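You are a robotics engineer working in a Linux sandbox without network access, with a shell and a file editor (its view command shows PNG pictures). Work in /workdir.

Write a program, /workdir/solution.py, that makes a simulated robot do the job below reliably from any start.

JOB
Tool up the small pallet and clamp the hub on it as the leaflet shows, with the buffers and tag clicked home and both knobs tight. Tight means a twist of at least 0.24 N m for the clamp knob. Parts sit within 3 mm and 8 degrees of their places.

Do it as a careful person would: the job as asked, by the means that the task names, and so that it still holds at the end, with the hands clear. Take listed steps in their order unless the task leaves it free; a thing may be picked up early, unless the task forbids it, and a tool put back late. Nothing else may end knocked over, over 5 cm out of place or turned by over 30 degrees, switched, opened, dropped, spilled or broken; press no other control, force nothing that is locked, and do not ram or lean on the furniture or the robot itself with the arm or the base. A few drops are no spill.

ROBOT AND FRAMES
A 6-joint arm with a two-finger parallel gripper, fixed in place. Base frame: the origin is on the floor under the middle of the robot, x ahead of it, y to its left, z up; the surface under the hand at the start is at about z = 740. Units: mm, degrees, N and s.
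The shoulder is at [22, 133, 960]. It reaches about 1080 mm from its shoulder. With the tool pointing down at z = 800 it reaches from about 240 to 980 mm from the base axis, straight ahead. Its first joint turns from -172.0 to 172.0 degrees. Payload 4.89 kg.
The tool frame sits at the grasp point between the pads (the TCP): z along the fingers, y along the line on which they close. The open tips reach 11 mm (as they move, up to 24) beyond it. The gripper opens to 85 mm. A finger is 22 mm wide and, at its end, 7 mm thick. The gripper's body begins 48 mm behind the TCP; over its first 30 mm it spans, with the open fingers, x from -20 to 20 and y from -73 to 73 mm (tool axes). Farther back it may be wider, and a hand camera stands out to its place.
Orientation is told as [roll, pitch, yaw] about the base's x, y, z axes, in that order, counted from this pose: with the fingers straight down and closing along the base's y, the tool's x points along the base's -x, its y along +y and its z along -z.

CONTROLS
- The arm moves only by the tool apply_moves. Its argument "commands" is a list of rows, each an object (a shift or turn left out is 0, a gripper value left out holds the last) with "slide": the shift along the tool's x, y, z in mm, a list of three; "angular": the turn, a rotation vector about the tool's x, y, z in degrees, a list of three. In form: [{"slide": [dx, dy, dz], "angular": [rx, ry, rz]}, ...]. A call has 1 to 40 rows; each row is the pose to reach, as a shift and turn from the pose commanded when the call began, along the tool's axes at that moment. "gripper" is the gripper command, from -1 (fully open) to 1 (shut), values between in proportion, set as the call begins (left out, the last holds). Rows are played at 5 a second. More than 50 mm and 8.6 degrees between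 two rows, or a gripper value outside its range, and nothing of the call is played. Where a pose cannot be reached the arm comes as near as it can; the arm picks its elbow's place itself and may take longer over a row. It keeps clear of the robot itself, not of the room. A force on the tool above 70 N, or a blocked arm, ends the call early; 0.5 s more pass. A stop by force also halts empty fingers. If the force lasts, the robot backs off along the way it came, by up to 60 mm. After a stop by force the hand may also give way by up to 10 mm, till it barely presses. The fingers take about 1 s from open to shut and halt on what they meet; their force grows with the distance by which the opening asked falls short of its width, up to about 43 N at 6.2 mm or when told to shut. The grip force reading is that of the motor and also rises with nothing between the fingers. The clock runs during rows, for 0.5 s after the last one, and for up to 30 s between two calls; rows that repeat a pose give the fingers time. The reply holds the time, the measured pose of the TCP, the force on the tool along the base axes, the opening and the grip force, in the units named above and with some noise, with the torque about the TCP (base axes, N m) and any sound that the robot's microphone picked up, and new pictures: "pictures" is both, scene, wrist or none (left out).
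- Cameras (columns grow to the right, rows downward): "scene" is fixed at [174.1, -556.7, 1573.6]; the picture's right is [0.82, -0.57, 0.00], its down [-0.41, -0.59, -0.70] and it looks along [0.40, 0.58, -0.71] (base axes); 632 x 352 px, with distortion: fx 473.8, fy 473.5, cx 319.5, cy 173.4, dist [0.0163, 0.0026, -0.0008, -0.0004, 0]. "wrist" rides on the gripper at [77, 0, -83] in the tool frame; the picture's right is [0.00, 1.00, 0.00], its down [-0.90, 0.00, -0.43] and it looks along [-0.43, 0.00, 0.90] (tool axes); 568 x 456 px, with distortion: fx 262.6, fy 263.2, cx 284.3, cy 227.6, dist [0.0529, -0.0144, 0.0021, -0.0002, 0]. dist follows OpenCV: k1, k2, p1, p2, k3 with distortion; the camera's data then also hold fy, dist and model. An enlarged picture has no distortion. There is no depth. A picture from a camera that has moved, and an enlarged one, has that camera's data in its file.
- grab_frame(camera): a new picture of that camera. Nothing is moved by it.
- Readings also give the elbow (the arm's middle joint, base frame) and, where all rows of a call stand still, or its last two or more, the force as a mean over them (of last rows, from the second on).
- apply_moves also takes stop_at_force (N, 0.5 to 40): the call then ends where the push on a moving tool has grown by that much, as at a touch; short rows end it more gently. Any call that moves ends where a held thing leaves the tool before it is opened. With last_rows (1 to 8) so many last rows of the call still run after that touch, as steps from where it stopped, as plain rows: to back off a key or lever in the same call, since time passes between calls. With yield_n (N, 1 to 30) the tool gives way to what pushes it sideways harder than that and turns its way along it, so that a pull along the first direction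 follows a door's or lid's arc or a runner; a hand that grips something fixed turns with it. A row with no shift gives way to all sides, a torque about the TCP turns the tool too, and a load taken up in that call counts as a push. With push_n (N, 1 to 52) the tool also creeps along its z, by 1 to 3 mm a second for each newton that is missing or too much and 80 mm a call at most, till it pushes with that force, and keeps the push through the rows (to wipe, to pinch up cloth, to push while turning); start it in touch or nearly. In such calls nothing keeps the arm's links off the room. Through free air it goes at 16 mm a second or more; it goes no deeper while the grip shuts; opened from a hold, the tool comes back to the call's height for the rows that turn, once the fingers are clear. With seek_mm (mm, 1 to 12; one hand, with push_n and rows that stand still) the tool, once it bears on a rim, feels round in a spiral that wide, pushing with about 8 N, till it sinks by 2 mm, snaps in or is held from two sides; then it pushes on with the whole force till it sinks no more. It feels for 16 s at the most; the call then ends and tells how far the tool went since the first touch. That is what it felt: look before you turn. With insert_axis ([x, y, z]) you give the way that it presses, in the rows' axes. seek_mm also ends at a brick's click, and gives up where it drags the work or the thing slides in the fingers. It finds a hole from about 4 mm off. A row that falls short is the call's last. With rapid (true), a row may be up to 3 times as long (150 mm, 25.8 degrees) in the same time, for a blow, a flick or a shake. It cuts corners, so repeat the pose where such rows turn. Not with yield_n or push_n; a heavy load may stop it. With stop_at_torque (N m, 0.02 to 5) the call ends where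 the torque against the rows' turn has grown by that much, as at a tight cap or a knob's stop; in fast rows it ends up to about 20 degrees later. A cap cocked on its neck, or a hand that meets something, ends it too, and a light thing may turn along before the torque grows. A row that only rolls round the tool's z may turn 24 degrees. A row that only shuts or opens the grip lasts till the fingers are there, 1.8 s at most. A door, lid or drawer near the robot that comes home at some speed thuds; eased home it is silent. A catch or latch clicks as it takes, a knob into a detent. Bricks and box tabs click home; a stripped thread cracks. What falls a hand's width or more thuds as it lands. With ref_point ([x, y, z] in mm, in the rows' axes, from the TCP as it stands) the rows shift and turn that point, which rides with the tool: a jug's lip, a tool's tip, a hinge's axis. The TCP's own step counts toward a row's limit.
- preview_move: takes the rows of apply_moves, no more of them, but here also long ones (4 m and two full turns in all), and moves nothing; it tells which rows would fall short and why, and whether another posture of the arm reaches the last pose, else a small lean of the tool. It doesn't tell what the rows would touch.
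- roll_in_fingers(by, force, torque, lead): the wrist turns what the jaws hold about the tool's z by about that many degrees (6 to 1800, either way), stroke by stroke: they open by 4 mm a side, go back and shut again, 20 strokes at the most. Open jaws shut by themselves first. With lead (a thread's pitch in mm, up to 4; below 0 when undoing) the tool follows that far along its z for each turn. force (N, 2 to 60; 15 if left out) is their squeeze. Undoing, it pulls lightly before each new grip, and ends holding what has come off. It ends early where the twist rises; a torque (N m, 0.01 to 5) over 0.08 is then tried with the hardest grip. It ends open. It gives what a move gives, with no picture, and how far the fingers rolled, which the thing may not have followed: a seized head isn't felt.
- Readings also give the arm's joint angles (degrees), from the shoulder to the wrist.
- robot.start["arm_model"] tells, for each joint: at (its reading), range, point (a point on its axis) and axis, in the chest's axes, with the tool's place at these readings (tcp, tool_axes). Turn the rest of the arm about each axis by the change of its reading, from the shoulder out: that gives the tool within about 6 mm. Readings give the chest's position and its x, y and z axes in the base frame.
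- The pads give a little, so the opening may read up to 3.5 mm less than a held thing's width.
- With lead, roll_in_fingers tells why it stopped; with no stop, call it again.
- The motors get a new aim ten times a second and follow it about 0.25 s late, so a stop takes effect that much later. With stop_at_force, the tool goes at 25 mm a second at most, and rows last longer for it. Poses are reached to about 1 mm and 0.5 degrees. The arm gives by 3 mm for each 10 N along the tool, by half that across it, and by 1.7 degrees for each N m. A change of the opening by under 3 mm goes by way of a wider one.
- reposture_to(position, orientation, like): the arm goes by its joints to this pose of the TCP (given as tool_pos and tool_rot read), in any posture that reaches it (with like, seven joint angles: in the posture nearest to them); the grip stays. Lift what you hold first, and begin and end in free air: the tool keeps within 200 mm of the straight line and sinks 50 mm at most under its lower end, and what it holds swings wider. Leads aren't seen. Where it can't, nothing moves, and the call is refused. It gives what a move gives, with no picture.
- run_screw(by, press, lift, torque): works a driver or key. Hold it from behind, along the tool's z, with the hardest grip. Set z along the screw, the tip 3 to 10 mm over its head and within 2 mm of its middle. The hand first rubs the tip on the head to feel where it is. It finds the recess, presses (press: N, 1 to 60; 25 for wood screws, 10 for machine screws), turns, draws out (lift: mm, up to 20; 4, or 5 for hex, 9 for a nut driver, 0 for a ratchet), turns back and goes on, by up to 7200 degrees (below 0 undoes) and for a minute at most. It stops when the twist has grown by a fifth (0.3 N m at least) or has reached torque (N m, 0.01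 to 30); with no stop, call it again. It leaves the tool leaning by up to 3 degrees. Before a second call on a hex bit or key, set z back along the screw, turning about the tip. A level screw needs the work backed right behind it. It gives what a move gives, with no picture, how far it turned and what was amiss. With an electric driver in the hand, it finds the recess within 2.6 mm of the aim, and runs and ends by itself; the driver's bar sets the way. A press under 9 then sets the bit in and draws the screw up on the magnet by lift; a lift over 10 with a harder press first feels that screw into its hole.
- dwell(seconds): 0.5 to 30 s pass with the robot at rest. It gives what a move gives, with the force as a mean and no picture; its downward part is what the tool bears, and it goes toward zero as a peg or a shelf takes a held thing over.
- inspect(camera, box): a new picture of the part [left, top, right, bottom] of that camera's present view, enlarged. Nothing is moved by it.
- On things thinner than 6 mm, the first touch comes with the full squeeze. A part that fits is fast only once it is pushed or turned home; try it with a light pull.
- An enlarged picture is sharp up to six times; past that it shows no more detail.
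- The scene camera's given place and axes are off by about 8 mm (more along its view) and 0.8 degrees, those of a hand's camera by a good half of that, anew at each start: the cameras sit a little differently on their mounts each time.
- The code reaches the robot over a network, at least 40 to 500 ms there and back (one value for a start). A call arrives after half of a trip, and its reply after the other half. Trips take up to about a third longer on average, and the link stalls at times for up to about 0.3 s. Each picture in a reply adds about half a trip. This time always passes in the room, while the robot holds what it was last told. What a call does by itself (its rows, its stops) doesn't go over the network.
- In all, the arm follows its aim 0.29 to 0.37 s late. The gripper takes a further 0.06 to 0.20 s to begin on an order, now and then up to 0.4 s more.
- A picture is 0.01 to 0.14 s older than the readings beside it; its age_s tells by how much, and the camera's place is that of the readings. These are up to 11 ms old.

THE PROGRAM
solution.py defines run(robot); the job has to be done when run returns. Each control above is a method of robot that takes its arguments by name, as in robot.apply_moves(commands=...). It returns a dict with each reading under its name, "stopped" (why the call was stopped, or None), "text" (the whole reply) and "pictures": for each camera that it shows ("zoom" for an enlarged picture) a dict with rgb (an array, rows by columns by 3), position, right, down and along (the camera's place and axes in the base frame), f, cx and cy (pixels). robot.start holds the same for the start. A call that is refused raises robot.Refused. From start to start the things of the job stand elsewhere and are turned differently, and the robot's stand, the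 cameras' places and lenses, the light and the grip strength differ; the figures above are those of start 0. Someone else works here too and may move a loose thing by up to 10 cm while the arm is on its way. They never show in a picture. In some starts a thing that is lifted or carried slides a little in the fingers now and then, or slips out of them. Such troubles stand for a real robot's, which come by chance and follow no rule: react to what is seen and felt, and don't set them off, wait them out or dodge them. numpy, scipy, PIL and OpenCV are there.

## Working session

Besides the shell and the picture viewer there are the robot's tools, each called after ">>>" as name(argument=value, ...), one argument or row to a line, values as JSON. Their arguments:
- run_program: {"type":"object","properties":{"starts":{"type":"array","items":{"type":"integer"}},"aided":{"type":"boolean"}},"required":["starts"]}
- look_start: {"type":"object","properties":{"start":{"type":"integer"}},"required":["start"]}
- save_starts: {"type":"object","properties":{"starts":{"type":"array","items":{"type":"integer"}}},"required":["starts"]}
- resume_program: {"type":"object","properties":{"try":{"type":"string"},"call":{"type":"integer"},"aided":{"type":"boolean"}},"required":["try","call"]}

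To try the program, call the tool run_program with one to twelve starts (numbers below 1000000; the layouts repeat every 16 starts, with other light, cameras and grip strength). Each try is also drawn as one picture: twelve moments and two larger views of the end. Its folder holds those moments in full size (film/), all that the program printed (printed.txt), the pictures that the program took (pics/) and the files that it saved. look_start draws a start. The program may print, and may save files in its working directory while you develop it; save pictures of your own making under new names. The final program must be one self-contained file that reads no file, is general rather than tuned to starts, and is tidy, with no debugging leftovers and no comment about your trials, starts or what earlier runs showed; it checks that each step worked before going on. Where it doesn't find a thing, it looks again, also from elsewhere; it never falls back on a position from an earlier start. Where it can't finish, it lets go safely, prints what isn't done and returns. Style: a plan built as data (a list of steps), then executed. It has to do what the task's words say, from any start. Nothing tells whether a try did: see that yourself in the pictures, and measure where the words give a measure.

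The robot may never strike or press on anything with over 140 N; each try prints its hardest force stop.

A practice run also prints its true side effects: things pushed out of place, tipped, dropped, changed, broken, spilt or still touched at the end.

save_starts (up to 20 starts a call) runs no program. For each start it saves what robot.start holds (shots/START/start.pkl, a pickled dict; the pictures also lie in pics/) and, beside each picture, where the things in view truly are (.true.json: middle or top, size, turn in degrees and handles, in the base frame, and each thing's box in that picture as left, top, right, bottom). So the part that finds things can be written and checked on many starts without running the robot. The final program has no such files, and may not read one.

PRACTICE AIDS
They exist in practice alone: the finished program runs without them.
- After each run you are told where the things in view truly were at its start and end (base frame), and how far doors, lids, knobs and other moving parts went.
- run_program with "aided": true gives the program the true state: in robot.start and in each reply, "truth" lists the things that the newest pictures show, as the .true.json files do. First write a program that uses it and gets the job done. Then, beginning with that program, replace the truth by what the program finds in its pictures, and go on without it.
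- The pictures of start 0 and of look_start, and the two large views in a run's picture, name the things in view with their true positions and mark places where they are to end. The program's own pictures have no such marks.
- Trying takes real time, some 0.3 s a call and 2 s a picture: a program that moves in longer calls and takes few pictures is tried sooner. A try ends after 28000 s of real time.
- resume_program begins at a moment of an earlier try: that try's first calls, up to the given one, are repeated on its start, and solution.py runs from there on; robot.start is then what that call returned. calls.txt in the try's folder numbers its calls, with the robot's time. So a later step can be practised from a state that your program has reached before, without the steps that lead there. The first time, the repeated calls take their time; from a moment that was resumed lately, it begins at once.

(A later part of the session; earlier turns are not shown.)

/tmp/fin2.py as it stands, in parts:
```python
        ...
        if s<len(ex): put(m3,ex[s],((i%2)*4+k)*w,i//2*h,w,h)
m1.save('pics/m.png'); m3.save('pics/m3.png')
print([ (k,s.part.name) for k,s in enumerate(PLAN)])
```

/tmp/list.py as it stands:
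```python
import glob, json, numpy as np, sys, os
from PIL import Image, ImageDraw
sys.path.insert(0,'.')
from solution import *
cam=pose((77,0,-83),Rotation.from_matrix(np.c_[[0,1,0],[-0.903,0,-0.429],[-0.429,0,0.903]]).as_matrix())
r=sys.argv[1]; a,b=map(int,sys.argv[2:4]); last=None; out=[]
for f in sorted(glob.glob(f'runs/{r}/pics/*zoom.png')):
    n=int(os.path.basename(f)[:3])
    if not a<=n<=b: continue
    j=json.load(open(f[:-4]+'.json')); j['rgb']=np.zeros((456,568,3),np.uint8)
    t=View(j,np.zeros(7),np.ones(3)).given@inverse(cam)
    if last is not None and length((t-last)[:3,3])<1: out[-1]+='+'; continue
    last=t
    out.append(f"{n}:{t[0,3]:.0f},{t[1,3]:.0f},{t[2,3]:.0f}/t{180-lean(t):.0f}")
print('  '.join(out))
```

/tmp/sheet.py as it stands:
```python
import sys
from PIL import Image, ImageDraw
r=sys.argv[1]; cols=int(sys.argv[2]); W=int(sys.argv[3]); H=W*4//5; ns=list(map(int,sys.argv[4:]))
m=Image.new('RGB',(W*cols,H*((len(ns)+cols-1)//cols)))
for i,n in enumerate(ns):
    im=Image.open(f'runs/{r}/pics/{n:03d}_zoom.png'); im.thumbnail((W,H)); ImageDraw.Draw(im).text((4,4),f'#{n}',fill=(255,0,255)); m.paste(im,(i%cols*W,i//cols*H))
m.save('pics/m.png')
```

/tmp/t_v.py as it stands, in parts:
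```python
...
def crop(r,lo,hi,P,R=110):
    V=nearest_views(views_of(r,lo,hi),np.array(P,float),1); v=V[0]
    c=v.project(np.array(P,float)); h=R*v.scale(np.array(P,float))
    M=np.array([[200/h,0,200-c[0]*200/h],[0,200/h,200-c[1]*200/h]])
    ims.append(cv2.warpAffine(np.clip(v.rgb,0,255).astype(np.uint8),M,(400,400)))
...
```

>>> run_program(
  starts=[618909,355117,742683,108424,590351,867078],
)

```text
start 618909: the program ran to its end; ended at 1390 s after 575 calls; force stops 0; side effects: none; picture: runs/079_start618909/film.png
truly, at the start (base frame, mm): small pallet middle [686.0, 229.0, 773.0], turned -97.0 degrees; rest pad middle [801.0, 694.0, 752.0], turned -66.0 degrees; rest pad middle [642.0, 395.0, 752.0], turned -159.0 degrees; rest pad middle [546.0, 317.0, 752.0], turned -90.0 degrees; centre pin middle [455.0, 672.0, 763.0], turned 149.0 degrees; heel post middle [503.0, 252.0, 762.0], turned 44.0 degrees; strap clamp middle [466.0, 367.0, 746.0], turned 60.0 degrees; heel post middle [638.0, -166.0, 762.0], turned -8.0 degrees; strap clamp middle [417.0, 99.0, 746.0], turned 74.0 degrees; flanged hub middle [780.0, 560.0, 756.0], turned -90.0 degrees; corner buffer middle [831.0, -7.0, 753.0], turned 5.0 degrees; corner buffer middle [541.0, 242.0, 753.0], turned -1.0 degrees; corner buffer middle [685.0, -177.0, 753.0], turned -156.0 degrees; corner buffer middle [544.0, -137.0, 753.0], turned 8.0 degrees; data tag middle [497.0, 162.0, 750.0], turned -32.0 degrees; clamp knob middle [770.0, 399.0, 753.0], turned 175.0 degrees
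truly, at the end (base frame, mm): small pallet middle [685.0, 231.0, 773.0], turned -97.0 degrees; rest pad middle [662.0, 202.0, 758.0], turned 87.0 degrees; centre pin middle [685.0, 231.0, 769.0], turned 113.0 degrees; index pin middle [650.0, 236.0, 764.0], turned -137.0 degrees; heel post middle [697.0, 326.0, 768.0], turned 105.0 degrees; strap clamp middle [694.0, 302.0, 789.0], turned 83.0 degrees; heel post middle [672.0, 136.0, 768.0], turned -51.0 degrees; strap clamp middle [675.0, 161.0, 789.0], turned -97.0 degrees; flanged hub middle [684.0, 232.0, 787.0], turned -97.0 degrees; corner buffer middle [631.0, 345.0, 760.0], turned 88.0 degrees; corner buffer middle [603.0, 135.0, 760.0], turned -129.0 degrees; corner buffer middle [766.0, 327.0, 760.0], turned -25.0 degrees; corner buffer middle [738.0, 117.0, 760.0], turned 10.0 degrees; data tag middle [627.0, 295.0, 759.0], turned 120.0 degrees; clamp knob middle [693.0, 294.0, 808.0], turned -171.0 degrees; clamp knob middle [676.0, 167.0, 808.0], turned 56.0 degrees
Setback: the corner buffer was not where it had been seen.
Setback: a move ended early (stopped in row 11: the held thing left the tool; the commanded pose is now the measured one).
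The clamp knob at (-64, 0) took a twist of 0.41 N m.
The clamp knob at (64, 0) took a twist of 0.37 N m.
The pallet is tooled up, and the hub is clamped.

start 355117: the program ran to its end; ended at 1347 s after 503 calls; force stops 0; side effects: none; picture: runs/079_start355117/film.png
truly, at the start (base frame, mm): small pallet middle [686.0, 229.0, 773.0], turned -97.0 degrees; rest pad middle [801.0, 694.0, 752.0], turned -66.0 degrees; rest pad middle [642.0, 395.0, 752.0], turned -159.0 degrees; rest pad middle [546.0, 317.0, 752.0], turned -90.0 degrees; centre pin middle [455.0, 672.0, 763.0], turned 149.0 degrees; index pin middle [720.0, 414.0, 758.0], turned -130.0 degrees; heel post middle [503.0, 252.0, 762.0], turned 44.0 degrees; strap clamp middle [466.0, 367.0, 746.0], turned 60.0 degrees; heel post middle [638.0, -166.0, 762.0], turned -8.0 degrees; strap clamp middle [417.0, 99.0, 746.0], turned 74.0 degrees; flanged hub middle [780.0, 560.0, 756.0], turned -90.0 degrees; corner buffer middle [831.0, -7.0, 753.0], turned 5.0 degrees; corner buffer middle [541.0, 242.0, 753.0], turned -1.0 degrees; corner buffer middle [685.0, -177.0, 753.0], turned -156.0 degrees; corner buffer middle [544.0, -137.0, 753.0], turned 8.0 degrees; data tag middle [497.0, 162.0, 750.0], turned -32.0 degrees
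truly, at the end (base frame, mm): small pallet middle [686.0, 228.0, 773.0], turned -97.0 degrees; rest pad middle [664.0, 200.0, 758.0], turned -50.0 degrees; centre pin middle [686.0, 228.0, 769.0], turned 114.0 degrees; index pin middle [651.0, 232.0, 764.0], turned -147.0 degrees; heel post middle [698.0, 323.0, 768.0], turned 106.0 degrees; strap clamp middle [695.0, 298.0, 789.0], turned 83.0 degrees; heel post middle [675.0, 133.0, 768.0], turned -65.0 degrees; strap clamp middle [678.0, 159.0, 789.0], turned -97.0 degrees; flanged hub middle [686.0, 227.0, 787.0], turned -97.0 degrees; corner buffer middle [632.0, 342.0, 760.0], turned 88.0 degrees; corner buffer middle [606.0, 131.0, 760.0], turned -128.0 degrees; corner buffer middle [767.0, 325.0, 760.0], turned -92.0 degrees; corner buffer middle [741.0, 115.0, 760.0], turned 21.0 degrees; data tag middle [627.0, 292.0, 759.0], turned 110.0 degrees; clamp knob middle [678.0, 165.0, 808.0], turned 28.0 degrees; clamp knob middle [694.0, 292.0, 808.0], turned -141.0 degrees
The clamp knob at (-64, 0) took a twist of 0.44 N m.
The clamp knob at (64, 0) took a twist of 0.41 N m.
The pallet is tooled up, and the hub is clamped.

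start 742683: the program ran to its end; ended at 1310 s after 544 calls; force stops 0; side effects: none; picture: runs/079_start742683/film.png
truly, at the start (base frame, mm): small pallet middle [660.0, 350.0, 773.0], turned -90.0 degrees; rest pad middle [658.0, 745.0, 752.0], turned 161.0 degrees; rest pad middle [533.0, 728.0, 752.0], turned -55.0 degrees; rest pad middle [722.0, 520.0, 752.0], turned 169.0 degrees; centre pin middle [502.0, 378.0, 763.0], turned 145.0 degrees; index pin middle [533.0, 584.0, 758.0], turned 100.0 degrees; heel post middle [435.0, 182.0, 762.0], turned 21.0 degrees; strap clamp middle [488.0, 448.0, 746.0], turned 82.0 degrees; heel post middle [712.0, 162.0, 762.0], turned 176.0 degrees; strap clamp middle [570.0, -78.0, 746.0], turned -45.0 degrees; flanged hub middle [782.0, 687.0, 756.0], turned 106.0 degrees; corner buffer middle [513.0, 152.0, 753.0], turned 83.0 degrees; corner buffer middle [480.0, 265.0, 753.0], turned 160.0 degrees; corner buffer middle [525.0, 92.0, 753.0], turned -107.0 degrees; corner buffer middle [783.0, 203.0, 753.0], turned -119.0 degrees; data tag middle [427.0, 224.0, 750.0], turned 15.0 degrees
truly, at the end (base frame, mm): small pallet middle [661.0, 350.0, 773.0], turned -90.0 degrees; rest pad middle [643.0, 319.0, 758.0], turned 29.0 degrees; centre pin middle [661.0, 350.0, 769.0], turned 136.0 degrees; index pin middle [626.0, 350.0, 764.0], turned 79.0 degrees; heel post middle [662.0, 254.0, 768.0], turned -68.0 degrees; strap clamp middle [662.0, 420.0, 789.0], turned 90.0 degrees; heel post middle [661.0, 446.0, 768.0], turned -103.0 degrees; strap clamp middle [662.0, 280.0, 789.0], turned -90.0 degrees; flanged hub middle [661.0, 350.0, 787.0], turned -180.0 degrees; corner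 buffer middle [593.0, 456.0, 760.0], turned -157.0 degrees; corner buffer middle [729.0, 244.0, 760.0], turned 81.0 degrees; corner buffer middle [593.0, 244.0, 760.0], turned 162.0 degrees; corner buffer middle [729.0, 456.0, 760.0], turned -99.0 degrees; data tag middle [595.0, 406.0, 759.0], turned 115.0 degrees; clamp knob middle [661.0, 414.0, 808.0], turned -15.0 degrees; clamp knob middle [661.0, 286.0, 808.0], turned -92.0 degrees
The clamp knob at (-64, 0) took a twist of 0.33 N m.
The clamp knob at (64, 0) took a twist of 0.38 N m.
The pallet is tooled up, and the hub is clamped.

start 108424: the program ran to its end; ended at 1230 s after 478 calls; force stops 0; side effects: none; picture: runs/079_start108424/film.png
truly, at the start (base frame, mm): small pallet middle [661.0, 147.0, 773.0], turned 91.0 degrees; rest pad middle [571.0, 457.0, 752.0], turned 110.0 degrees; rest pad middle [802.0, 274.0, 752.0], turned -154.0 degrees; rest pad middle [741.0, 358.0, 752.0], turned 48.0 degrees; centre pin middle [749.0, 548.0, 763.0], turned -104.0 degrees; index pin middle [543.0, 298.0, 758.0], turned 87.0 degrees; heel post middle [842.0, -95.0, 762.0], turned -43.0 degrees; strap clamp middle [484.0, 242.0, 746.0], turned -6.0 degrees; heel post middle [490.0, -40.0, 762.0], turned 138.0 degrees; strap clamp middle [608.0, -19.0, 746.0], turned 1.0 degrees; flanged hub middle [789.0, 433.0, 756.0], turned -90.0 degrees; corner buffer middle [658.0, -275.0, 753.0], turned 111.0 degrees; corner buffer middle [529.0, 58.0, 753.0], turned -178.0 degrees; corner buffer middle [503.0, -85.0, 753.0], turned -4.0 degrees; corner buffer middle [728.0, -316.0, 753.0], turned 43.0 degrees; data tag middle [785.0, 38.0, 750.0], turned 43.0 degrees
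truly, at the end (base frame, mm): small pallet middle [660.0, 147.0, 773.0], turned 91.0 degrees; rest pad middle [624.0, 146.0, 758.0], turned 31.0 degrees; centre pin middle [660.0, 147.0, 769.0], turned -133.0 degrees; index pin middle [695.0, 148.0, 764.0], turned 68.0 degrees; heel post middle [658.0, 242.0, 768.0], turned 49.0 degrees; strap clamp middle [658.0, 218.0, 789.0], turned 91.0 degrees; heel post middle [662.0, 50.0, 768.0], turned 79.0 degrees; strap clamp middle [662.0, 75.0, 789.0], turned -89.0 degrees; flanged hub middle [660.0, 147.0, 787.0], turned -88.0 degrees; corner buffer middle [726.0, 254.0, 760.0], turned -168.0 degrees; corner buffer middle [590.0, 251.0, 760.0], turned -47.0 degrees; corner buffer middle [730.0, 42.0, 760.0], turned 17.0 degrees; corner buffer middle [595.0, 39.0, 760.0], turned -36.0 degrees; data tag middle [727.0, 92.0, 759.0], turned 34.0 degrees; clamp knob middle [659.0, 211.0, 808.0], turned 3.0 degrees; clamp knob middle [662.0, 83.0, 808.0], turned 166.0 degrees
The clamp knob at (-64, 0) took a twist of 0.42 N m.
The clamp knob at (64, 0) took a twist of 0.41 N m.
The pallet is tooled up, and the hub is clamped.

start 590351: the program ran to its end; ended at 1472 s after 564 calls; force stops 0; side effects: none; picture: runs/079_start590351/film.png
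truly, at the start (base frame, mm): small pallet middle [665.0, 269.0, 773.0], turned -92.0 degrees; rest pad middle [695.0, 720.0, 752.0], turned -35.0 degrees; rest pad middle [841.0, 547.0, 752.0], turned 55.0 degrees; rest pad middle [594.0, 758.0, 752.0], turned 152.0 degrees; centre pin middle [728.0, 542.0, 763.0], turned -25.0 degrees; index pin middle [745.0, 728.0, 758.0], turned -102.0 degrees; heel post middle [575.0, -65.0, 762.0], turned 14.0 degrees; strap clamp middle [765.0, 474.0, 746.0], turned 116.0 degrees; heel post middle [478.0, 21.0, 762.0], turned 95.0 degrees; strap clamp middle [530.0, 149.0, 746.0], turned -97.0 degrees; flanged hub middle [420.0, 481.0, 756.0], turned 117.0 degrees; corner buffer middle [819.0, -151.0, 753.0], turned 165.0 degrees; corner buffer middle [794.0, -96.0, 753.0], turned 70.0 degrees; corner buffer middle [841.0, -57.0, 753.0], turned 104.0 degrees; corner buffer middle [415.0, 94.0, 753.0], turned -46.0 degrees; data tag middle [818.0, 25.0, 750.0], turned -64.0 degrees
truly, at the end (base frame, mm): small pallet middle [663.0, 270.0, 773.0], turned -92.0 degrees; rest pad middle [644.0, 240.0, 758.0], turned 164.0 degrees; centre pin middle [663.0, 270.0, 769.0], turned -37.0 degrees; index pin middle [628.0, 271.0, 764.0], turned 19.0 degrees; heel post middle [666.0, 366.0, 768.0], turned 104.0 degrees; strap clamp middle [666.0, 341.0, 789.0], turned 89.0 degrees; heel post middle [660.0, 174.0, 768.0], turned 33.0 degrees; strap clamp middle [661.0, 200.0, 789.0], turned -92.0 degrees; flanged hub middle [663.0, 270.0, 787.0], turned 88.0 degrees; corner buffer middle [599.0, 378.0, 760.0], turned -86.0 degrees; corner buffer middle [735.0, 373.0, 760.0], turned 148.0 degrees; corner buffer middle [592.0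, 166.0, 760.0], turned 13.0 degrees; corner buffer middle [728.0, 162.0, 760.0], turned -98.0 degrees; data tag middle [599.0, 328.0, 759.0], turned -36.0 degrees; clamp knob middle [661.0, 206.0, 808.0], turned -122.0 degrees; clamp knob middle [666.0, 334.0, 808.0], turned 159.0 degrees
Setback: a move ended early (stopped in row 9: the held thing left the tool; the commanded pose is now the measured one).
The clamp knob at (-64, 0) took a twist of 0.43 N m.
The clamp knob at (64, 0) took a twist of 0.42 N m.
The pallet is tooled up, and the hub is clamped.

start 867078: the program ran to its end; ended at 1240 s after 520 calls; force stops 0; side effects: none; picture: runs/079_start867078/film.png
truly, at the start (base frame, mm): small pallet middle [656.0, 210.0, 773.0], turned -3.0 degrees; rest pad middle [502.0, 339.0, 752.0], turned -139.0 degrees; rest pad middle [832.0, 310.0, 752.0], turned 0.0 degrees; rest pad middle [746.0, 384.0, 752.0], turned 175.0 degrees; centre pin middle [919.0, 448.0, 763.0], turned -27.0 degrees; index pin middle [602.0, 381.0, 758.0], turned -166.0 degrees; heel post middle [520.0, -59.0, 762.0], turned 13.0 degrees; strap clamp middle [833.0, 627.0, 746.0], turned -152.0 degrees; heel post middle [745.0, -206.0, 762.0], turned -95.0 degrees; strap clamp middle [487.0, 48.0, 746.0], turned 44.0 degrees; flanged hub middle [825.0, 495.0, 756.0], turned -99.0 degrees; corner buffer middle [829.0, -18.0, 753.0], turned 32.0 degrees; corner buffer middle [645.0, -200.0, 753.0], turned 88.0 degrees; corner buffer middle [826.0, 157.0, 753.0], turned -156.0 degrees; corner buffer middle [563.0, -39.0, 753.0], turned -119.0 degrees; data tag middle [605.0, 36.0, 750.0], turned -142.0 degrees
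truly, at the end (base frame, mm): small pallet middle [654.0, 210.0, 773.0], turned -3.0 degrees; rest pad middle [656.0, 246.0, 758.0], turned -123.0 degrees; centre pin middle [654.0, 210.0, 769.0], turned -133.0 degrees; index pin middle [652.0, 175.0, 764.0], turned 170.0 degrees; heel post middle [558.0, 216.0, 768.0], turned -160.0 degrees; strap clamp middle [725.0, 206.0, 789.0], turned -4.0 degrees; heel post middle [750.0, 204.0, 768.0], turned -59.0 degrees; strap clamp middle [583.0, 215.0, 789.0], turned 177.0 degrees; flanged hub middle [654.0, 211.0, 787.0], turned -93.0 degrees; corner buffer middle [544.0, 148.0, 760.0], turned -112.0 degrees; corner buffer middle [552.0, 284.0, 760.0], turned -136.0 degrees; corner buffer middle [764.0, 272.0, 760.0], turned -129.0 degrees; corner buffer middle [756.0, 136.0, 760.0], turned -122.0 degrees; data tag middle [594.0, 147.0, 759.0], turned 114.0 degrees; clamp knob middle [718.0, 206.0, 808.0], turned -89.0 degrees; clamp knob middle [590.0, 214.0, 808.0], turned -63.0 degrees
The clamp knob at (-64, 0) took a twist of 0.44 N m.
The clamp knob at (64, 0) took a twist of 0.41 N m.
The pallet is tooled up, and the hub is clamped.
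```

>>> run_program(
  starts=[274659,933220,61525,480906,705394,149964],
)

```text
start 274659: the program ran to its end; ended at 1217 s after 510 calls; force stops 0; side effects: none; picture: runs/080_start274659/film.png
truly, at the start (base frame, mm): small pallet middle [578.0, 498.0, 773.0], turned -45.0 degrees; rest pad middle [543.0, 717.0, 752.0], turned -59.0 degrees; rest pad middle [370.0, 572.0, 752.0], turned 113.0 degrees; rest pad middle [232.0, 648.0, 752.0], turned -62.0 degrees; centre pin middle [289.0, 857.0, 763.0], turned 150.0 degrees; index pin middle [306.0, 409.0, 758.0], turned -2.0 degrees; heel post middle [756.0, 414.0, 762.0], turned 107.0 degrees; strap clamp middle [427.0, 425.0, 746.0], turned 172.0 degrees; heel post middle [730.0, 174.0, 762.0], turned 138.0 degrees; strap clamp middle [985.0, 310.0, 746.0], turned -39.0 degrees; flanged hub middle [405.0, 851.0, 756.0], turned -44.0 degrees; corner buffer middle [686.0, 558.0, 753.0], turned -92.0 degrees; corner buffer middle [866.0, 152.0, 753.0], turned -50.0 degrees; corner buffer middle [537.0, 186.0, 753.0], turned 48.0 degrees; corner buffer middle [909.0, 413.0, 753.0], turned 51.0 degrees; data tag middle [583.0, 316.0, 750.0], turned 4.0 degrees
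truly, at the end (base frame, mm): small pallet middle [576.0, 498.0, 773.0], turned -45.0 degrees; rest pad middle [585.0, 464.0, 758.0], turned -134.0 degrees; centre pin middle [576.0, 499.0, 769.0], turned 115.0 degrees; index pin middle [551.0, 474.0, 764.0], turned -7.0 degrees; heel post middle [508.0, 566.0, 768.0], turned -149.0 degrees; strap clamp middle [526.0, 548.0, 789.0], turned 135.0 degrees; heel post middle [643.0, 430.0, 768.0], turned 102.0 degrees; strap clamp middle [625.0, 448.0, 789.0], turned -44.0 degrees; flanged hub middle [576.0, 499.0, 787.0], turned -46.0 degrees; corner buffer middle [602.0, 375.0, 760.0], turned 172.0 degrees; corner buffer middle [699.0, 471.0, 760.0], turned -46.0 degrees; corner buffer middle [453.0, 526.0, 760.0], turned -178.0 degrees; corner buffer middle [549.0, 622.0, 760.0], turned 115.0 degrees; data tag middle [490.0, 492.0, 759.0], turned 19.0 degrees; clamp knob middle [531.0, 544.0, 808.0], turned 66.0 degrees; clamp knob middle [621.0, 453.0, 808.0], turned -50.0 degrees
The clamp knob at (-64, 0) took a twist of 0.42 N m.
The clamp knob at (64, 0) took a twist of 0.43 N m.
The pallet is tooled up, and the hub is clamped.

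start 933220: the program ran to its end; ended at 1212 s after 507 calls; force stops 0; side effects: none; picture: runs/080_start933220/film.png
truly, at the start (base frame, mm): small pallet middle [559.0, 252.0, 773.0], turned -80.0 degrees; rest pad middle [547.0, 636.0, 752.0], turned 120.0 degrees; rest pad middle [638.0, 438.0, 752.0], turned -11.0 degrees; rest pad middle [535.0, 580.0, 752.0], turned -170.0 degrees; centre pin middle [686.0, 669.0, 763.0], turned -42.0 degrees; index pin middle [707.0, 279.0, 758.0], turned -110.0 degrees; heel post middle [708.0, 224.0, 762.0], turned 36.0 degrees; strap clamp middle [534.0, 470.0, 746.0], turned -15.0 degrees; heel post middle [811.0, -77.0, 762.0], turned 12.0 degrees; strap clamp middle [524.0, -105.0, 746.0], turned 12.0 degrees; flanged hub middle [764.0, 585.0, 756.0], turned -89.0 degrees; corner buffer middle [809.0, -27.0, 753.0], turned -6.0 degrees; corner buffer middle [774.0, 74.0, 753.0], turned -35.0 degrees; corner buffer middle [710.0, 143.0, 753.0], turned 101.0 degrees; corner buffer middle [462.0, 68.0, 753.0], turned -98.0 degrees; data tag middle [608.0, -192.0, 750.0], turned -151.0 degrees
truly, at the end (base frame, mm): small pallet middle [559.0, 252.0, 773.0], turned -80.0 degrees; rest pad middle [546.0, 219.0, 758.0], turned 168.0 degrees; centre pin middle [559.0, 253.0, 769.0], turned -72.0 degrees; index pin middle [524.0, 247.0, 764.0], turned -110.0 degrees; heel post middle [575.0, 158.0, 768.0], turned -45.0 degrees; strap clamp middle [548.0, 322.0, 789.0], turned 100.0 degrees; strap clamp middle [571.0, 183.0, 789.0], turned -80.0 degrees; flanged hub middle [560.0, 253.0, 787.0], turned -81.0 degrees; corner buffer middle [644.0, 159.0, 760.0], turned 4.0 degrees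; corner buffer middle [608.0, 368.0, 760.0], turned 15.0 degrees; corner buffer middle [510.0, 137.0, 760.0], turned 11.0 degrees; corner buffer middle [474.0, 346.0, 760.0], turned 11.0 degrees; data tag middle [485.0, 297.0, 759.0], turned -92.0 degrees; clamp knob middle [570.0, 189.0, 808.0], turned 12.0 degrees; clamp knob middle [548.0, 315.0, 808.0], turned 173.0 degrees; buffer board middle [650.0, -40.0, 749.0], turned -90.0 degrees
Setback: the fingers did not close on the data tag.
Setback: the data tag was not where it had been seen.
The clamp knob at (-64, 0) took a twist of 0.46 N m.
The clamp knob at (64, 0) took a twist of 0.42 N m.
The pallet is tooled up, and the hub is clamped.

start 61525: the program ran to its end; ended at 1419 s after 551 calls; force stops 0; side effects: none; picture: runs/080_start61525/film.png
truly, at the start (base frame, mm): small pallet middle [710.0, 300.0, 773.0], turned -90.0 degrees; rest pad middle [479.0, 332.0, 752.0], turned 178.0 degrees; rest pad middle [554.0, 280.0, 752.0], turned -71.0 degrees; rest pad middle [651.0, 475.0, 752.0], turned -130.0 degrees; centre pin middle [803.0, 487.0, 763.0], turned 77.0 degrees; index pin middle [489.0, 297.0, 758.0], turned -21.0 degrees; heel post middle [506.0, 80.0, 762.0], turned -146.0 degrees; strap clamp middle [448.0, 532.0, 746.0], turned -72.0 degrees; heel post middle [930.0, 63.0, 762.0], turned -61.0 degrees; strap clamp middle [500.0, 166.0, 746.0], turned -41.0 degrees; flanged hub middle [835.0, 705.0, 756.0], turned -83.0 degrees; corner buffer middle [720.0, -161.0, 753.0], turned -152.0 degrees; corner buffer middle [559.0, 347.0, 753.0], turned 4.0 degrees; corner buffer middle [516.0, -32.0, 753.0], turned -177.0 degrees; corner buffer middle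 [833.0, 244.0, 753.0], turned -61.0 degrees; data tag middle [765.0, 131.0, 750.0], turned -142.0 degrees
truly, at the end (base frame, mm): small pallet middle [710.0, 299.0, 773.0], turned -90.0 degrees; rest pad middle [692.0, 268.0, 758.0], turned -172.0 degrees; centre pin middle [710.0, 299.0, 769.0], turned 68.0 degrees; index pin middle [675.0, 299.0, 764.0], turned -79.0 degrees; heel post middle [710.0, 395.0, 768.0], turned -56.0 degrees; strap clamp middle [711.0, 229.0, 789.0], turned -90.0 degrees; heel post middle [710.0, 203.0, 768.0], turned -71.0 degrees; strap clamp middle [711.0, 370.0, 789.0], turned 90.0 degrees; flanged hub middle [710.0, 299.0, 787.0], turned 91.0 degrees; corner buffer middle [778.0, 405.0, 760.0], turned -102.0 degrees; corner buffer middle [642.0, 405.0, 760.0], turned 94.0 degrees; corner buffer middle [778.0, 193.0, 760.0], turned -166.0 degrees; corner buffer middle [642.0, 193.0, 760.0], turned 179.0 degrees; data tag middle [644.0, 355.0, 759.0], turned 18.0 degrees; clamp knob middle [710.0, 363.0, 808.0], turned -102.0 degrees; clamp knob middle [710.0, 235.0, 808.0], turned 2.0 degrees
Setback: the fingers did not close on the data tag.
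Setback: the data tag was not where it had been seen.
The clamp knob at (-64, 0) took a twist of 0.42 N m.
The clamp knob at (64, 0) took a twist of 0.41 N m.
The pallet is tooled up, and the hub is clamped.

start 480906: the program ran to its end; ended at 1554 s after 588 calls; force stops 0; side effects: none; picture: runs/080_start480906/film.png
truly, at the start (base frame, mm): small pallet middle [660.0, 200.0, 773.0], turned -90.0 degrees; rest pad middle [780.0, 354.0, 752.0], turned -83.0 degrees; rest pad middle [498.0, 659.0, 752.0], turned 106.0 degrees; rest pad middle [573.0, 449.0, 752.0], turned 144.0 degrees; centre pin middle [595.0, 363.0, 763.0], turned -15.0 degrees; index pin middle [573.0, 561.0, 758.0], turned 110.0 degrees; heel post middle [658.0, -211.0, 762.0], turned -60.0 degrees; strap clamp middle [487.0, 301.0, 746.0], turned -104.0 degrees; heel post middle [742.0, -210.0, 762.0], turned -156.0 degrees; strap clamp middle [637.0, 26.0, 746.0], turned -9.0 degrees; flanged hub middle [786.0, 506.0, 756.0], turned -86.0 degrees; corner buffer middle [788.0, -186.0, 753.0], turned -93.0 degrees; corner buffer middle [758.0, 19.0, 753.0], turned 108.0 degrees; corner buffer middle [562.0, -78.0, 753.0], turned -147.0 degrees; corner buffer middle [521.0, 106.0, 753.0], turned -117.0 degrees; data tag middle [468.0, 30.0, 750.0], turned -133.0 degrees
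truly, at the end (base frame, mm): small pallet middle [660.0, 201.0, 773.0], turned -90.0 degrees; rest pad middle [642.0, 170.0, 758.0], turned 74.0 degrees; centre pin middle [660.0, 201.0, 769.0], turned -25.0 degrees; index pin middle [625.0, 200.0, 764.0], turned 120.0 degrees; heel post middle [660.0, 105.0, 768.0], turned -94.0 degrees; strap clamp middle [660.0, 130.0, 789.0], turned -89.0 degrees; heel post middle [660.0, 296.0, 768.0], turned -45.0 degrees; strap clamp middle [661.0, 272.0, 789.0], turned 90.0 degrees; flanged hub middle [660.0, 200.0, 787.0], turned -90.0 degrees; corner buffer middle [728.0, 95.0, 760.0], turned -73.0 degrees; corner buffer middle [592.0, 95.0, 760.0], turned 1.0 degrees; corner buffer middle [728.0, 307.0, 760.0], turned -106.0 degrees; corner buffer middle [592.0, 307.0, 760.0], turned -38.0 degrees; data tag middle [594.0, 257.0, 759.0], turned -104.0 degrees; clamp knob middle [660.0, 265.0, 808.0], turned -99.0 degrees; clamp knob middle [660.0, 137.0, 808.0], turned -157.0 degrees
Setback: a move ended early (stopped in row 9: the held thing left the tool; the commanded pose is now the measured one).
Setback: the heel post was not where it had been seen.
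Setback: the fingers met something on the way to the heel post.
Setback: the heel post was not where it had been seen.
The clamp knob at (-64, 0) took a twist of 0.43 N m.
The clamp knob at (64, 0) took a twist of 0.45 N m.
The pallet is tooled up, and the hub is clamped.

start 705394: the program ran to its end; ended at 1456 s after 580 calls; force stops 0; side effects: none; picture: runs/080_start705394/film.png
truly, at the start (base frame, mm): small pallet middle [478.0, 186.0, 773.0], turned 171.0 degrees; rest pad middle [559.0, 358.0, 752.0], turned 102.0 degrees; rest pad middle [480.0, 327.0, 752.0], turned 134.0 degrees; rest pad middle [784.0, 300.0, 752.0], turned 11.0 degrees; centre pin middle [543.0, 614.0, 763.0], turned -44.0 degrees; index pin middle [648.0, 654.0, 758.0], turned -110.0 degrees; heel post middle [766.0, 206.0, 762.0], turned -16.0 degrees; strap clamp middle [503.0, 531.0, 746.0], turned -51.0 degrees; heel post middle [481.0, 16.0, 762.0], turned 174.0 degrees; strap clamp middle [683.0, 246.0, 746.0], turned 14.0 degrees; flanged hub middle [781.0, 536.0, 756.0], turned -91.0 degrees; corner buffer middle [763.0, 158.0, 753.0], turned 84.0 degrees; corner buffer middle [571.0, -52.0, 753.0], turned -81.0 degrees; corner buffer middle [600.0, -196.0, 753.0], turned 50.0 degrees; corner buffer middle [768.0, 60.0, 753.0], turned -3.0 degrees; data tag middle [704.0, 73.0, 750.0], turned -92.0 degrees
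truly, at the end (base frame, mm): small pallet middle [479.0, 184.0, 773.0], turned 171.0 degrees; centre pin middle [479.0, 183.0, 769.0], turned -33.0 degrees; index pin middle [485.0, 218.0, 764.0], turned -128.0 degrees; heel post middle [384.0, 199.0, 768.0], turned 134.0 degrees; strap clamp middle [410.0, 194.0, 789.0], turned 172.0 degrees; heel post middle [573.0, 169.0, 768.0], turned -165.0 degrees; strap clamp middle [549.0, 172.0, 789.0], turned -8.0 degrees; flanged hub middle [479.0, 183.0, 787.0], turned -100.0 degrees; corner buffer middle [573.0, 100.0, 760.0], turned 37.0 degrees; corner buffer middle [364.0, 133.0, 760.0], turned -180.0 degrees; corner buffer middle [385.0, 267.0, 760.0], turned 170.0 degrees; corner buffer middle [594.0, 234.0, 760.0], turned 18.0 degrees; data tag middle [545.0, 240.0, 759.0], turned -51.0 degrees; clamp knob middle [416.0, 194.0, 808.0], turned 111.0 degrees; clamp knob middle [542.0, 174.0, 808.0], turned 65.0 degrees; buffer board middle [650.0, -40.0, 749.0], turned -90.0 degrees
Setback: a move ended early (stopped in row 11: the held thing left the tool; the commanded pose is now the measured one).
Setback: the clamp knob did not go into its place.
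Setback: the clamp knob did not go into its place.
Setback: the clamp knob did not go into its place.
The clamp knob at (-64, 0) took a twist of 0.45 N m.
The clamp knob at (64, 0) took a twist of 0.37 N m.
The pallet is tooled up, and the hub is clamped.

start 149964: the program ran to its end; ended at 1411 s after 522 calls; force stops 0; side effects: none; picture: runs/080_start149964/film.png
truly, at the start (base frame, mm): small pallet middle [710.0, 200.0, 773.0], turned -90.0 degrees; rest pad middle [490.0, 461.0, 752.0], turned 176.0 degrees; rest pad middle [836.0, 285.0, 752.0], turned 33.0 degrees; rest pad middle [802.0, 630.0, 752.0], turned -120.0 degrees; centre pin middle [555.0, 546.0, 763.0], turned -171.0 degrees; heel post middle [553.0, 50.0, 762.0], turned -178.0 degrees; strap clamp middle [589.0, 422.0, 746.0], turned -104.0 degrees; heel post middle [574.0, -8.0, 762.0], turned -40.0 degrees; strap clamp middle [517.0, 185.0, 746.0], turned 92.0 degrees; flanged hub middle [827.0, 516.0, 756.0], turned -92.0 degrees; corner buffer middle [582.0, 164.0, 753.0], turned 59.0 degrees; corner buffer middle [843.0, -216.0, 753.0], turned -29.0 degrees; corner buffer middle [578.0, -203.0, 753.0], turned 171.0 degrees; corner buffer middle [752.0, -212.0, 753.0], turned -35.0 degrees; data tag middle [885.0, -48.0, 750.0], turned -4.0 degrees; clamp knob middle [836.0, 411.0, 753.0], turned -81.0 degrees
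truly, at the end (base frame, mm): small pallet middle [711.0, 200.0, 773.0], turned -90.0 degrees; rest pad middle [693.0, 169.0, 758.0], turned 118.0 degrees; centre pin middle [711.0, 200.0, 769.0], turned 159.0 degrees; index pin middle [675.0, 200.0, 764.0], turned 39.0 degrees; heel post middle [710.0, 296.0, 768.0], turned -87.0 degrees; strap clamp middle [711.0, 272.0, 789.0], turned 91.0 degrees; heel post middle [711.0, 104.0, 768.0], turned -100.0 degrees; strap clamp middle [711.0, 129.0, 789.0], turned -90.0 degrees; flanged hub middle [711.0, 200.0, 787.0], turned -90.0 degrees; corner buffer middle [643.0, 93.0, 760.0], turned -41.0 degrees; corner buffer middle [779.0, 94.0, 760.0], turned -29.0 degrees; corner buffer middle [642.0, 305.0, 760.0], turned -29.0 degrees; corner buffer middle [778.0, 306.0, 760.0], turned 25.0 degrees; data tag middle [644.0, 256.0, 759.0], turned 26.0 degrees; clamp knob middle [710.0, 264.0, 808.0], turned -81.0 degrees; clamp knob middle [711.0, 136.0, 808.0], turned 64.0 degrees
The clamp knob at (-64, 0) took a twist of 0.52 N m.
The clamp knob at (64, 0) took a twist of 0.41 N m.
The pallet is tooled up, and the hub is clamped.
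```

```bash
cd /workdir; cmp solution.py /tmp/final_h.py && cmp solution.py runs/080_start149964/solution.py && echo same; python3 /tmp/clicks.py 079 080
python3 - <<'E'
import re
s=open('/tmp/fin2.py').read()
P="P={618909:(685,231,-97),355117:(686,228,-97),742683:(661,350,-90),108424:(660,147,91),590351:(663,270,-92),867078:(654,210,-3),274659:(576,498,-45),933220:(559,252,-80),61525:(710,299,-90),480906:(660,201,-90),705394:(479,184,171),149964:(711,200,-90)}"
s=re.sub(r"^P=\{.*$",P,s,flags=re.M)
s=re.sub(r"^runs=.*$","runs=sorted(glob.glob('runs/079_start*')+glob.glob('runs/080_start*'))",s,flags=re.M)
s=s.replace("m1.save(","m1.crop((0,0,W*4,H*3)).save(").replace("m3.save(","m3.crop((0,0,w*8,h*6)).save(")
open('/tmp/fin3.py','w').write(s)
E
python3 /tmp/fin3.py; cp pics/m.png pics/a.png; python3 /tmp/list.py 080_start705394 470 700;  python3 /tmp/list.py 080_start480906 310 480
```

```text
same
079_start108424 17 0 t0 #69 [2.4, 5.6, 2.6]
079_start355117 17 4 t0 #157 [2.4, 5.7, 1.4, 5.7, 2.3]
079_start590351 17 0 t0 #69 [2.4, 5.7, 1.5, 5.8, 2.7]
079_start618909 17 1 t0 #91 [2.3, 5.5, 2.4] | 4 t0 #193 [2.1, 5.4, 2.2]
079_start742683 17 0 t0 #69 [2.4, 5.5, 2.5] | 1 t0 #93 [2.4, 5.5, 2.1, 2.5] | 4 t0 #162 [2.3, 5.5, 1.3, 5.5, 1.3, 5.5, 2.2]
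079_start867078 17 3 t1 #134 [2.3, 5.6, 2.0, 2.1]
080_start149964 17 0 t0 #70 [2.5, 5.7, 2.7]
080_start274659 17 0 t1 #69 [2.2, 5.5, 2.5] | 3 t8 #137 [2.3, 5.5, 2.3]
080_start480906 17 1 t0 #91 [2.2, 5.7, 2.5] | 3 t0 #137 [2.5, 5.7, 2.1]
080_start61525 17 11 t12 #342 [2.7, 5.6, 2.8]
080_start705394 17 1 t0 #91 [2.5, 5.6, 2.4]
080_start933220 17 
108424 157 17 6 
355117 161 17 6 rest pad: 11 pics 299-336 tilted 299/t26 302/t27 305/t27 308/t27
590351 178 17 6 index pin: 11 pics 201-239 tilted 201/t21 205/t22 208/t22 211/t22 | rest pad: 11 pics 266-304 tilted  | rest pad: 11 pics 335-376 tilted 335/t27 338/t27 341/t27 345/t27 | strap clamp: 16 pics 474-518 tilted 
618909 182 17 6 corner buffer: 15 pics 121-160 tilted  | corner buffer: 11 pics 163-203 tilted 163/t23 166/t23 170/t23 173/t67 | rest pad: 11 pics 304-344 tilted 304/t27 307/t27 310/t27 314/t27 | heel post: 16 pics 396-437 tilted 
742683 165 17 6 rest pad: 11 pics 302-342 tilted  | flanged hub: 11 pics 396-433 tilted 396/t22 399/t22 402/t22 406/t22
867078 165 17 6 centre pin: 11 pics 221-259 tilted 221/t32 224/t32 228/t32 231/t32 | strap clamp: 11 pics 434-474 tilted 434/t18 437/t18 440/t18 443/t18
149964 161 17 6 rest pad: 11 pics 300-341 tilted 
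274659 161 17 6 strap clamp: 11 pics 414-455 tilted 414/t27 417/t27 420/t27 424/t27
480906 191 17 6 heel post: 16 pics 319-362 tilted  | heel post: 32 pics 365-471 tilted 384/t20 388/t20 398/t20 417/t20 420/t20 435/t23 438/t23 441/t23 444/t67
61525 174 17 6 data tag: 16 pics 171-218 tilted  | flanged hub: 11 pics 394-431 tilted 394/t37 398/t37 401/t37 404/t37 | clamp knob: 11 pics 489-540 tilted 
705394 179 17 6 strap clamp: 16 pics 411-453 tilted  | clamp knob: 20 pics 488-595 tilted 
933220 166 17 6 data tag: 16 pics 170-216 tilted 
[(0, 'corner buffer'), (1, 'corner buffer'), (2, 'corner buffer'), (3, 'corner buffer'), (4, 'data tag'), (5, 'index pin'), (6, 'centre pin'), (7, 'rest pad'), (8, 'rest pad'), (9, 'rest pad'), (10, 'heel post'), (11, 'heel post'), (12, 'flanged hub'), (13, 'strap clamp'), (14, 'strap clamp'), (15, 'clamp knob'), (16, 'clamp knob'), (17, 'clamp knob'), (18, 'clamp knob')]
484:525,178,916/t1  488:772,323,865/t0  491:712,318,827/t0  494:712,316,778/t0  498:346,205,931/t0  500:417,194,874/t1+  517:346,205,932/t0  519:418,193,875/t0+  537:500,361,802/t1  544:557,380,863/t0  547:501,360,828/t0  550:500,361,778/t0  554:348,205,932/t0  556:418,193,874/t0+  573:348,206,932/t0  575:416,194,876/t0+  595:399,190,917/t1  598:526,169,914/t1  603:543,173,833/t0  611:531,158,913/t0  615:405,180,914/t0  620:417,194,834/t0  633:400,181,914/t0
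315:636,189,866/t0  319:710,-241,871/t0  322:660,-212,836/t0  325:659,-211,788/t0  330:631,-65,1030/t0+  333:591,-217,1033/t0+  337:729,-167,1030/t0+  342:796,-239,874/t0  345:744,-209,837/t0  348:743,-211,786/t0  351:676,365,882/t0  353:662,297,832/t0+  362:657,278,874/t0  365:686,-297,858/t0  368:680,-348,817/t0  372:659,-253,1031/t0+  375:580,-391,1032/t0+  378:723,-381,1032/t0+  384:594,-315,831/t20  388:681,-331,815/t20  398:596,-313,831/t20  402:680,-352,815/t0  406:659,-252,1030/t0+  409:578,-391,1032/t0+  412:724,-382,1030/t0+  417:610,-421,832/t20  420:676,-369,816/t20  427:501,-2,794/t0  435:508,8,875/t23  438:483,-27,817/t23  441:493,-9,769/t23  444:520,-1,798/t67  451:557,-21,874/t0  454:499,-1,837/t0  458:500,-1,786/t0  461:673,37,883/t1  463:659,104,832/t1+  471:657,126,876/t1  474:787,506,898/t0  477:786,507,828/t0  480:787,506,779/t0
```

View /workdir/pics/a.png

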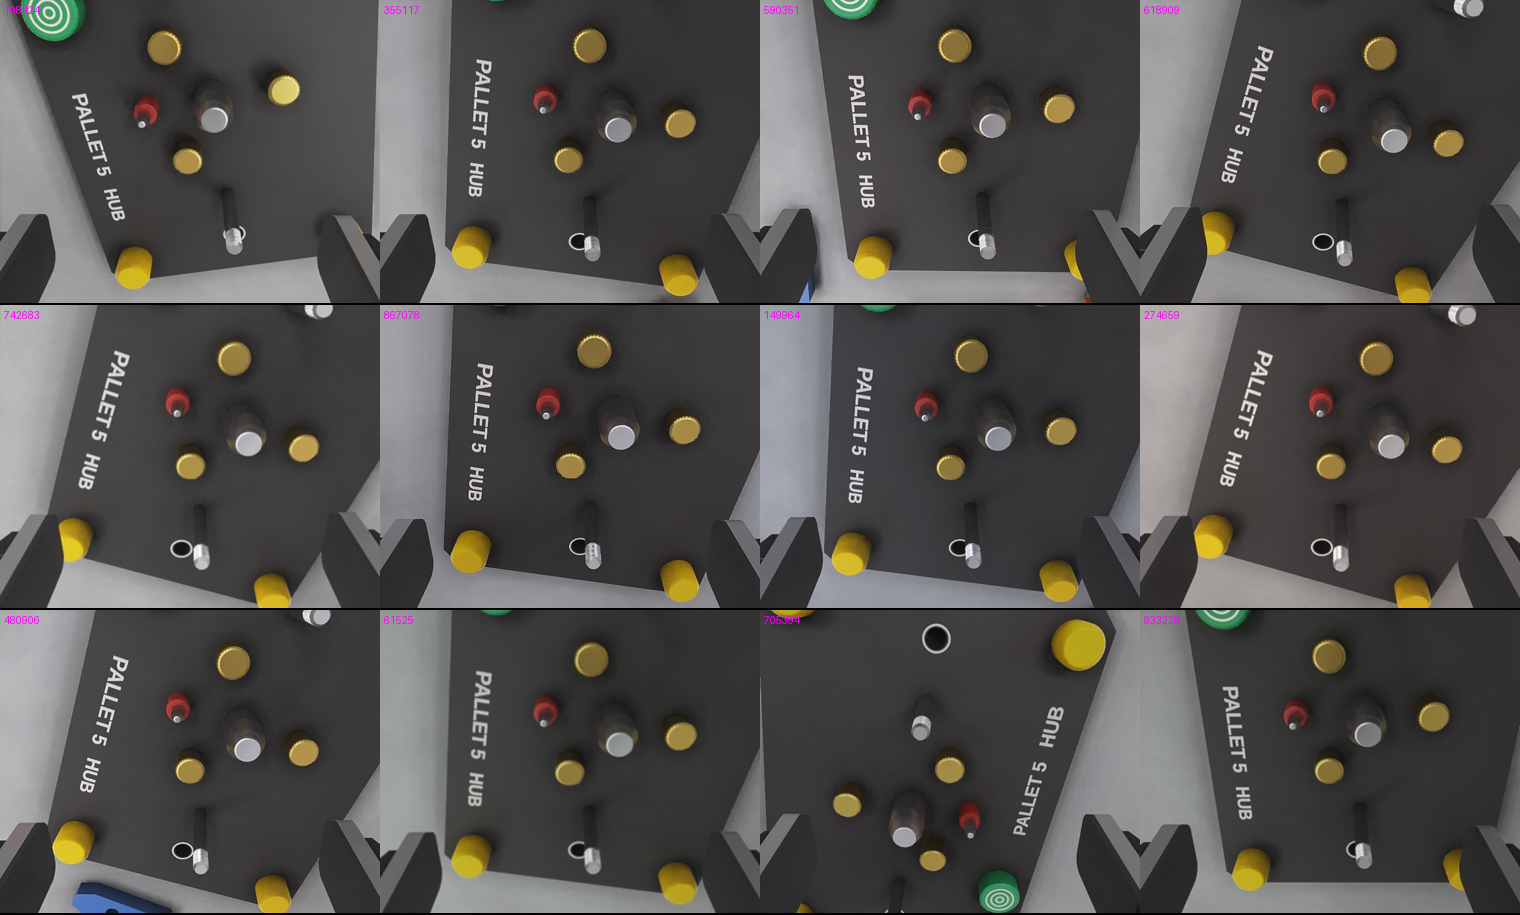

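View /workdir/pics/m3.png

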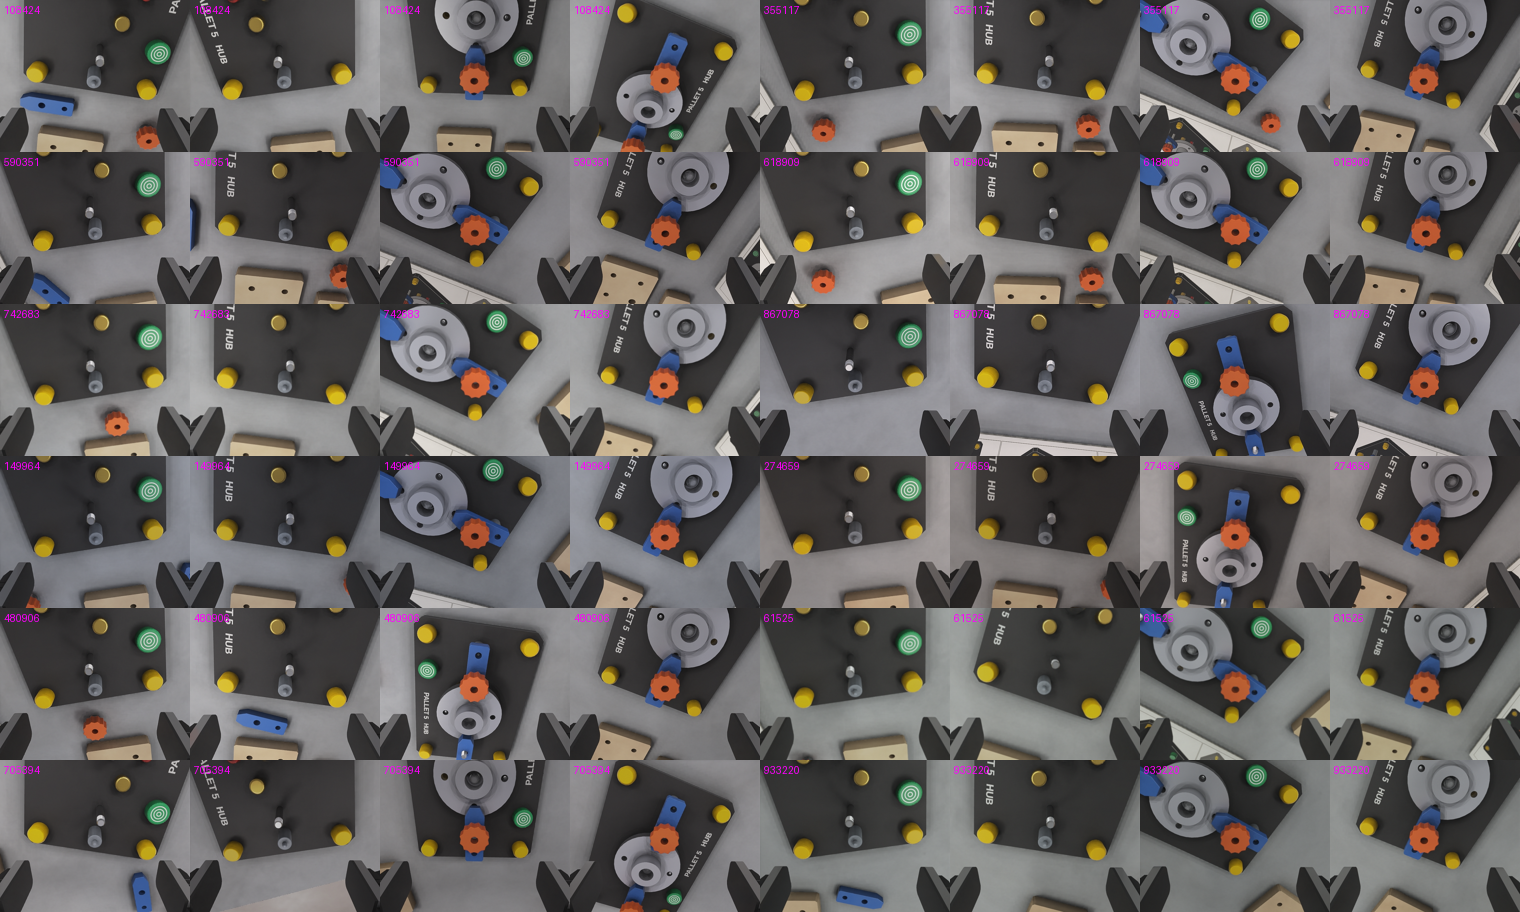

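```bash
cd /workdir; python3 /tmp/sheet.py 080_start705394 4 380 494 498 500 501 520 557 575 576; cp pics/m.png pics/a.png; python3 /tmp/sheet.py 080_start480906 4 380 333 365 368 384 388 398 402 409 417 420 427 435; cp pics/m.png pics/b.png; python3 /tmp/list.py 080_start933220 168 216; python3 /tmp/list.py 080_start61525 168 218
```

```text
170:656,-223,865/t1  173:610,-192,827/t0  181:639,-244,863/t0  184:571,-94,1033/t0+  188:516,-245,1032/t0+  191:658,-209,1032/t0+  196:732,-218,862/t0  199:679,-188,827/t0  202:679,-189,776/t0  206:546,331,884/t0  208:485,296,821/t0+  216:469,286,864/t0
168:761,399,867/t0  171:825,130,861/t0  174:768,130,826/t0  182:818,100,861/t0  185:683,197,1030/t0+  189:713,39,1030/t0+  192:815,140,1031/t0+  197:772,132,863/t0  200:713,132,827/t0  203:712,131,775/t0  208:581,380,882/t1  210:646,356,821/t0+  218:665,348,864/t0
```

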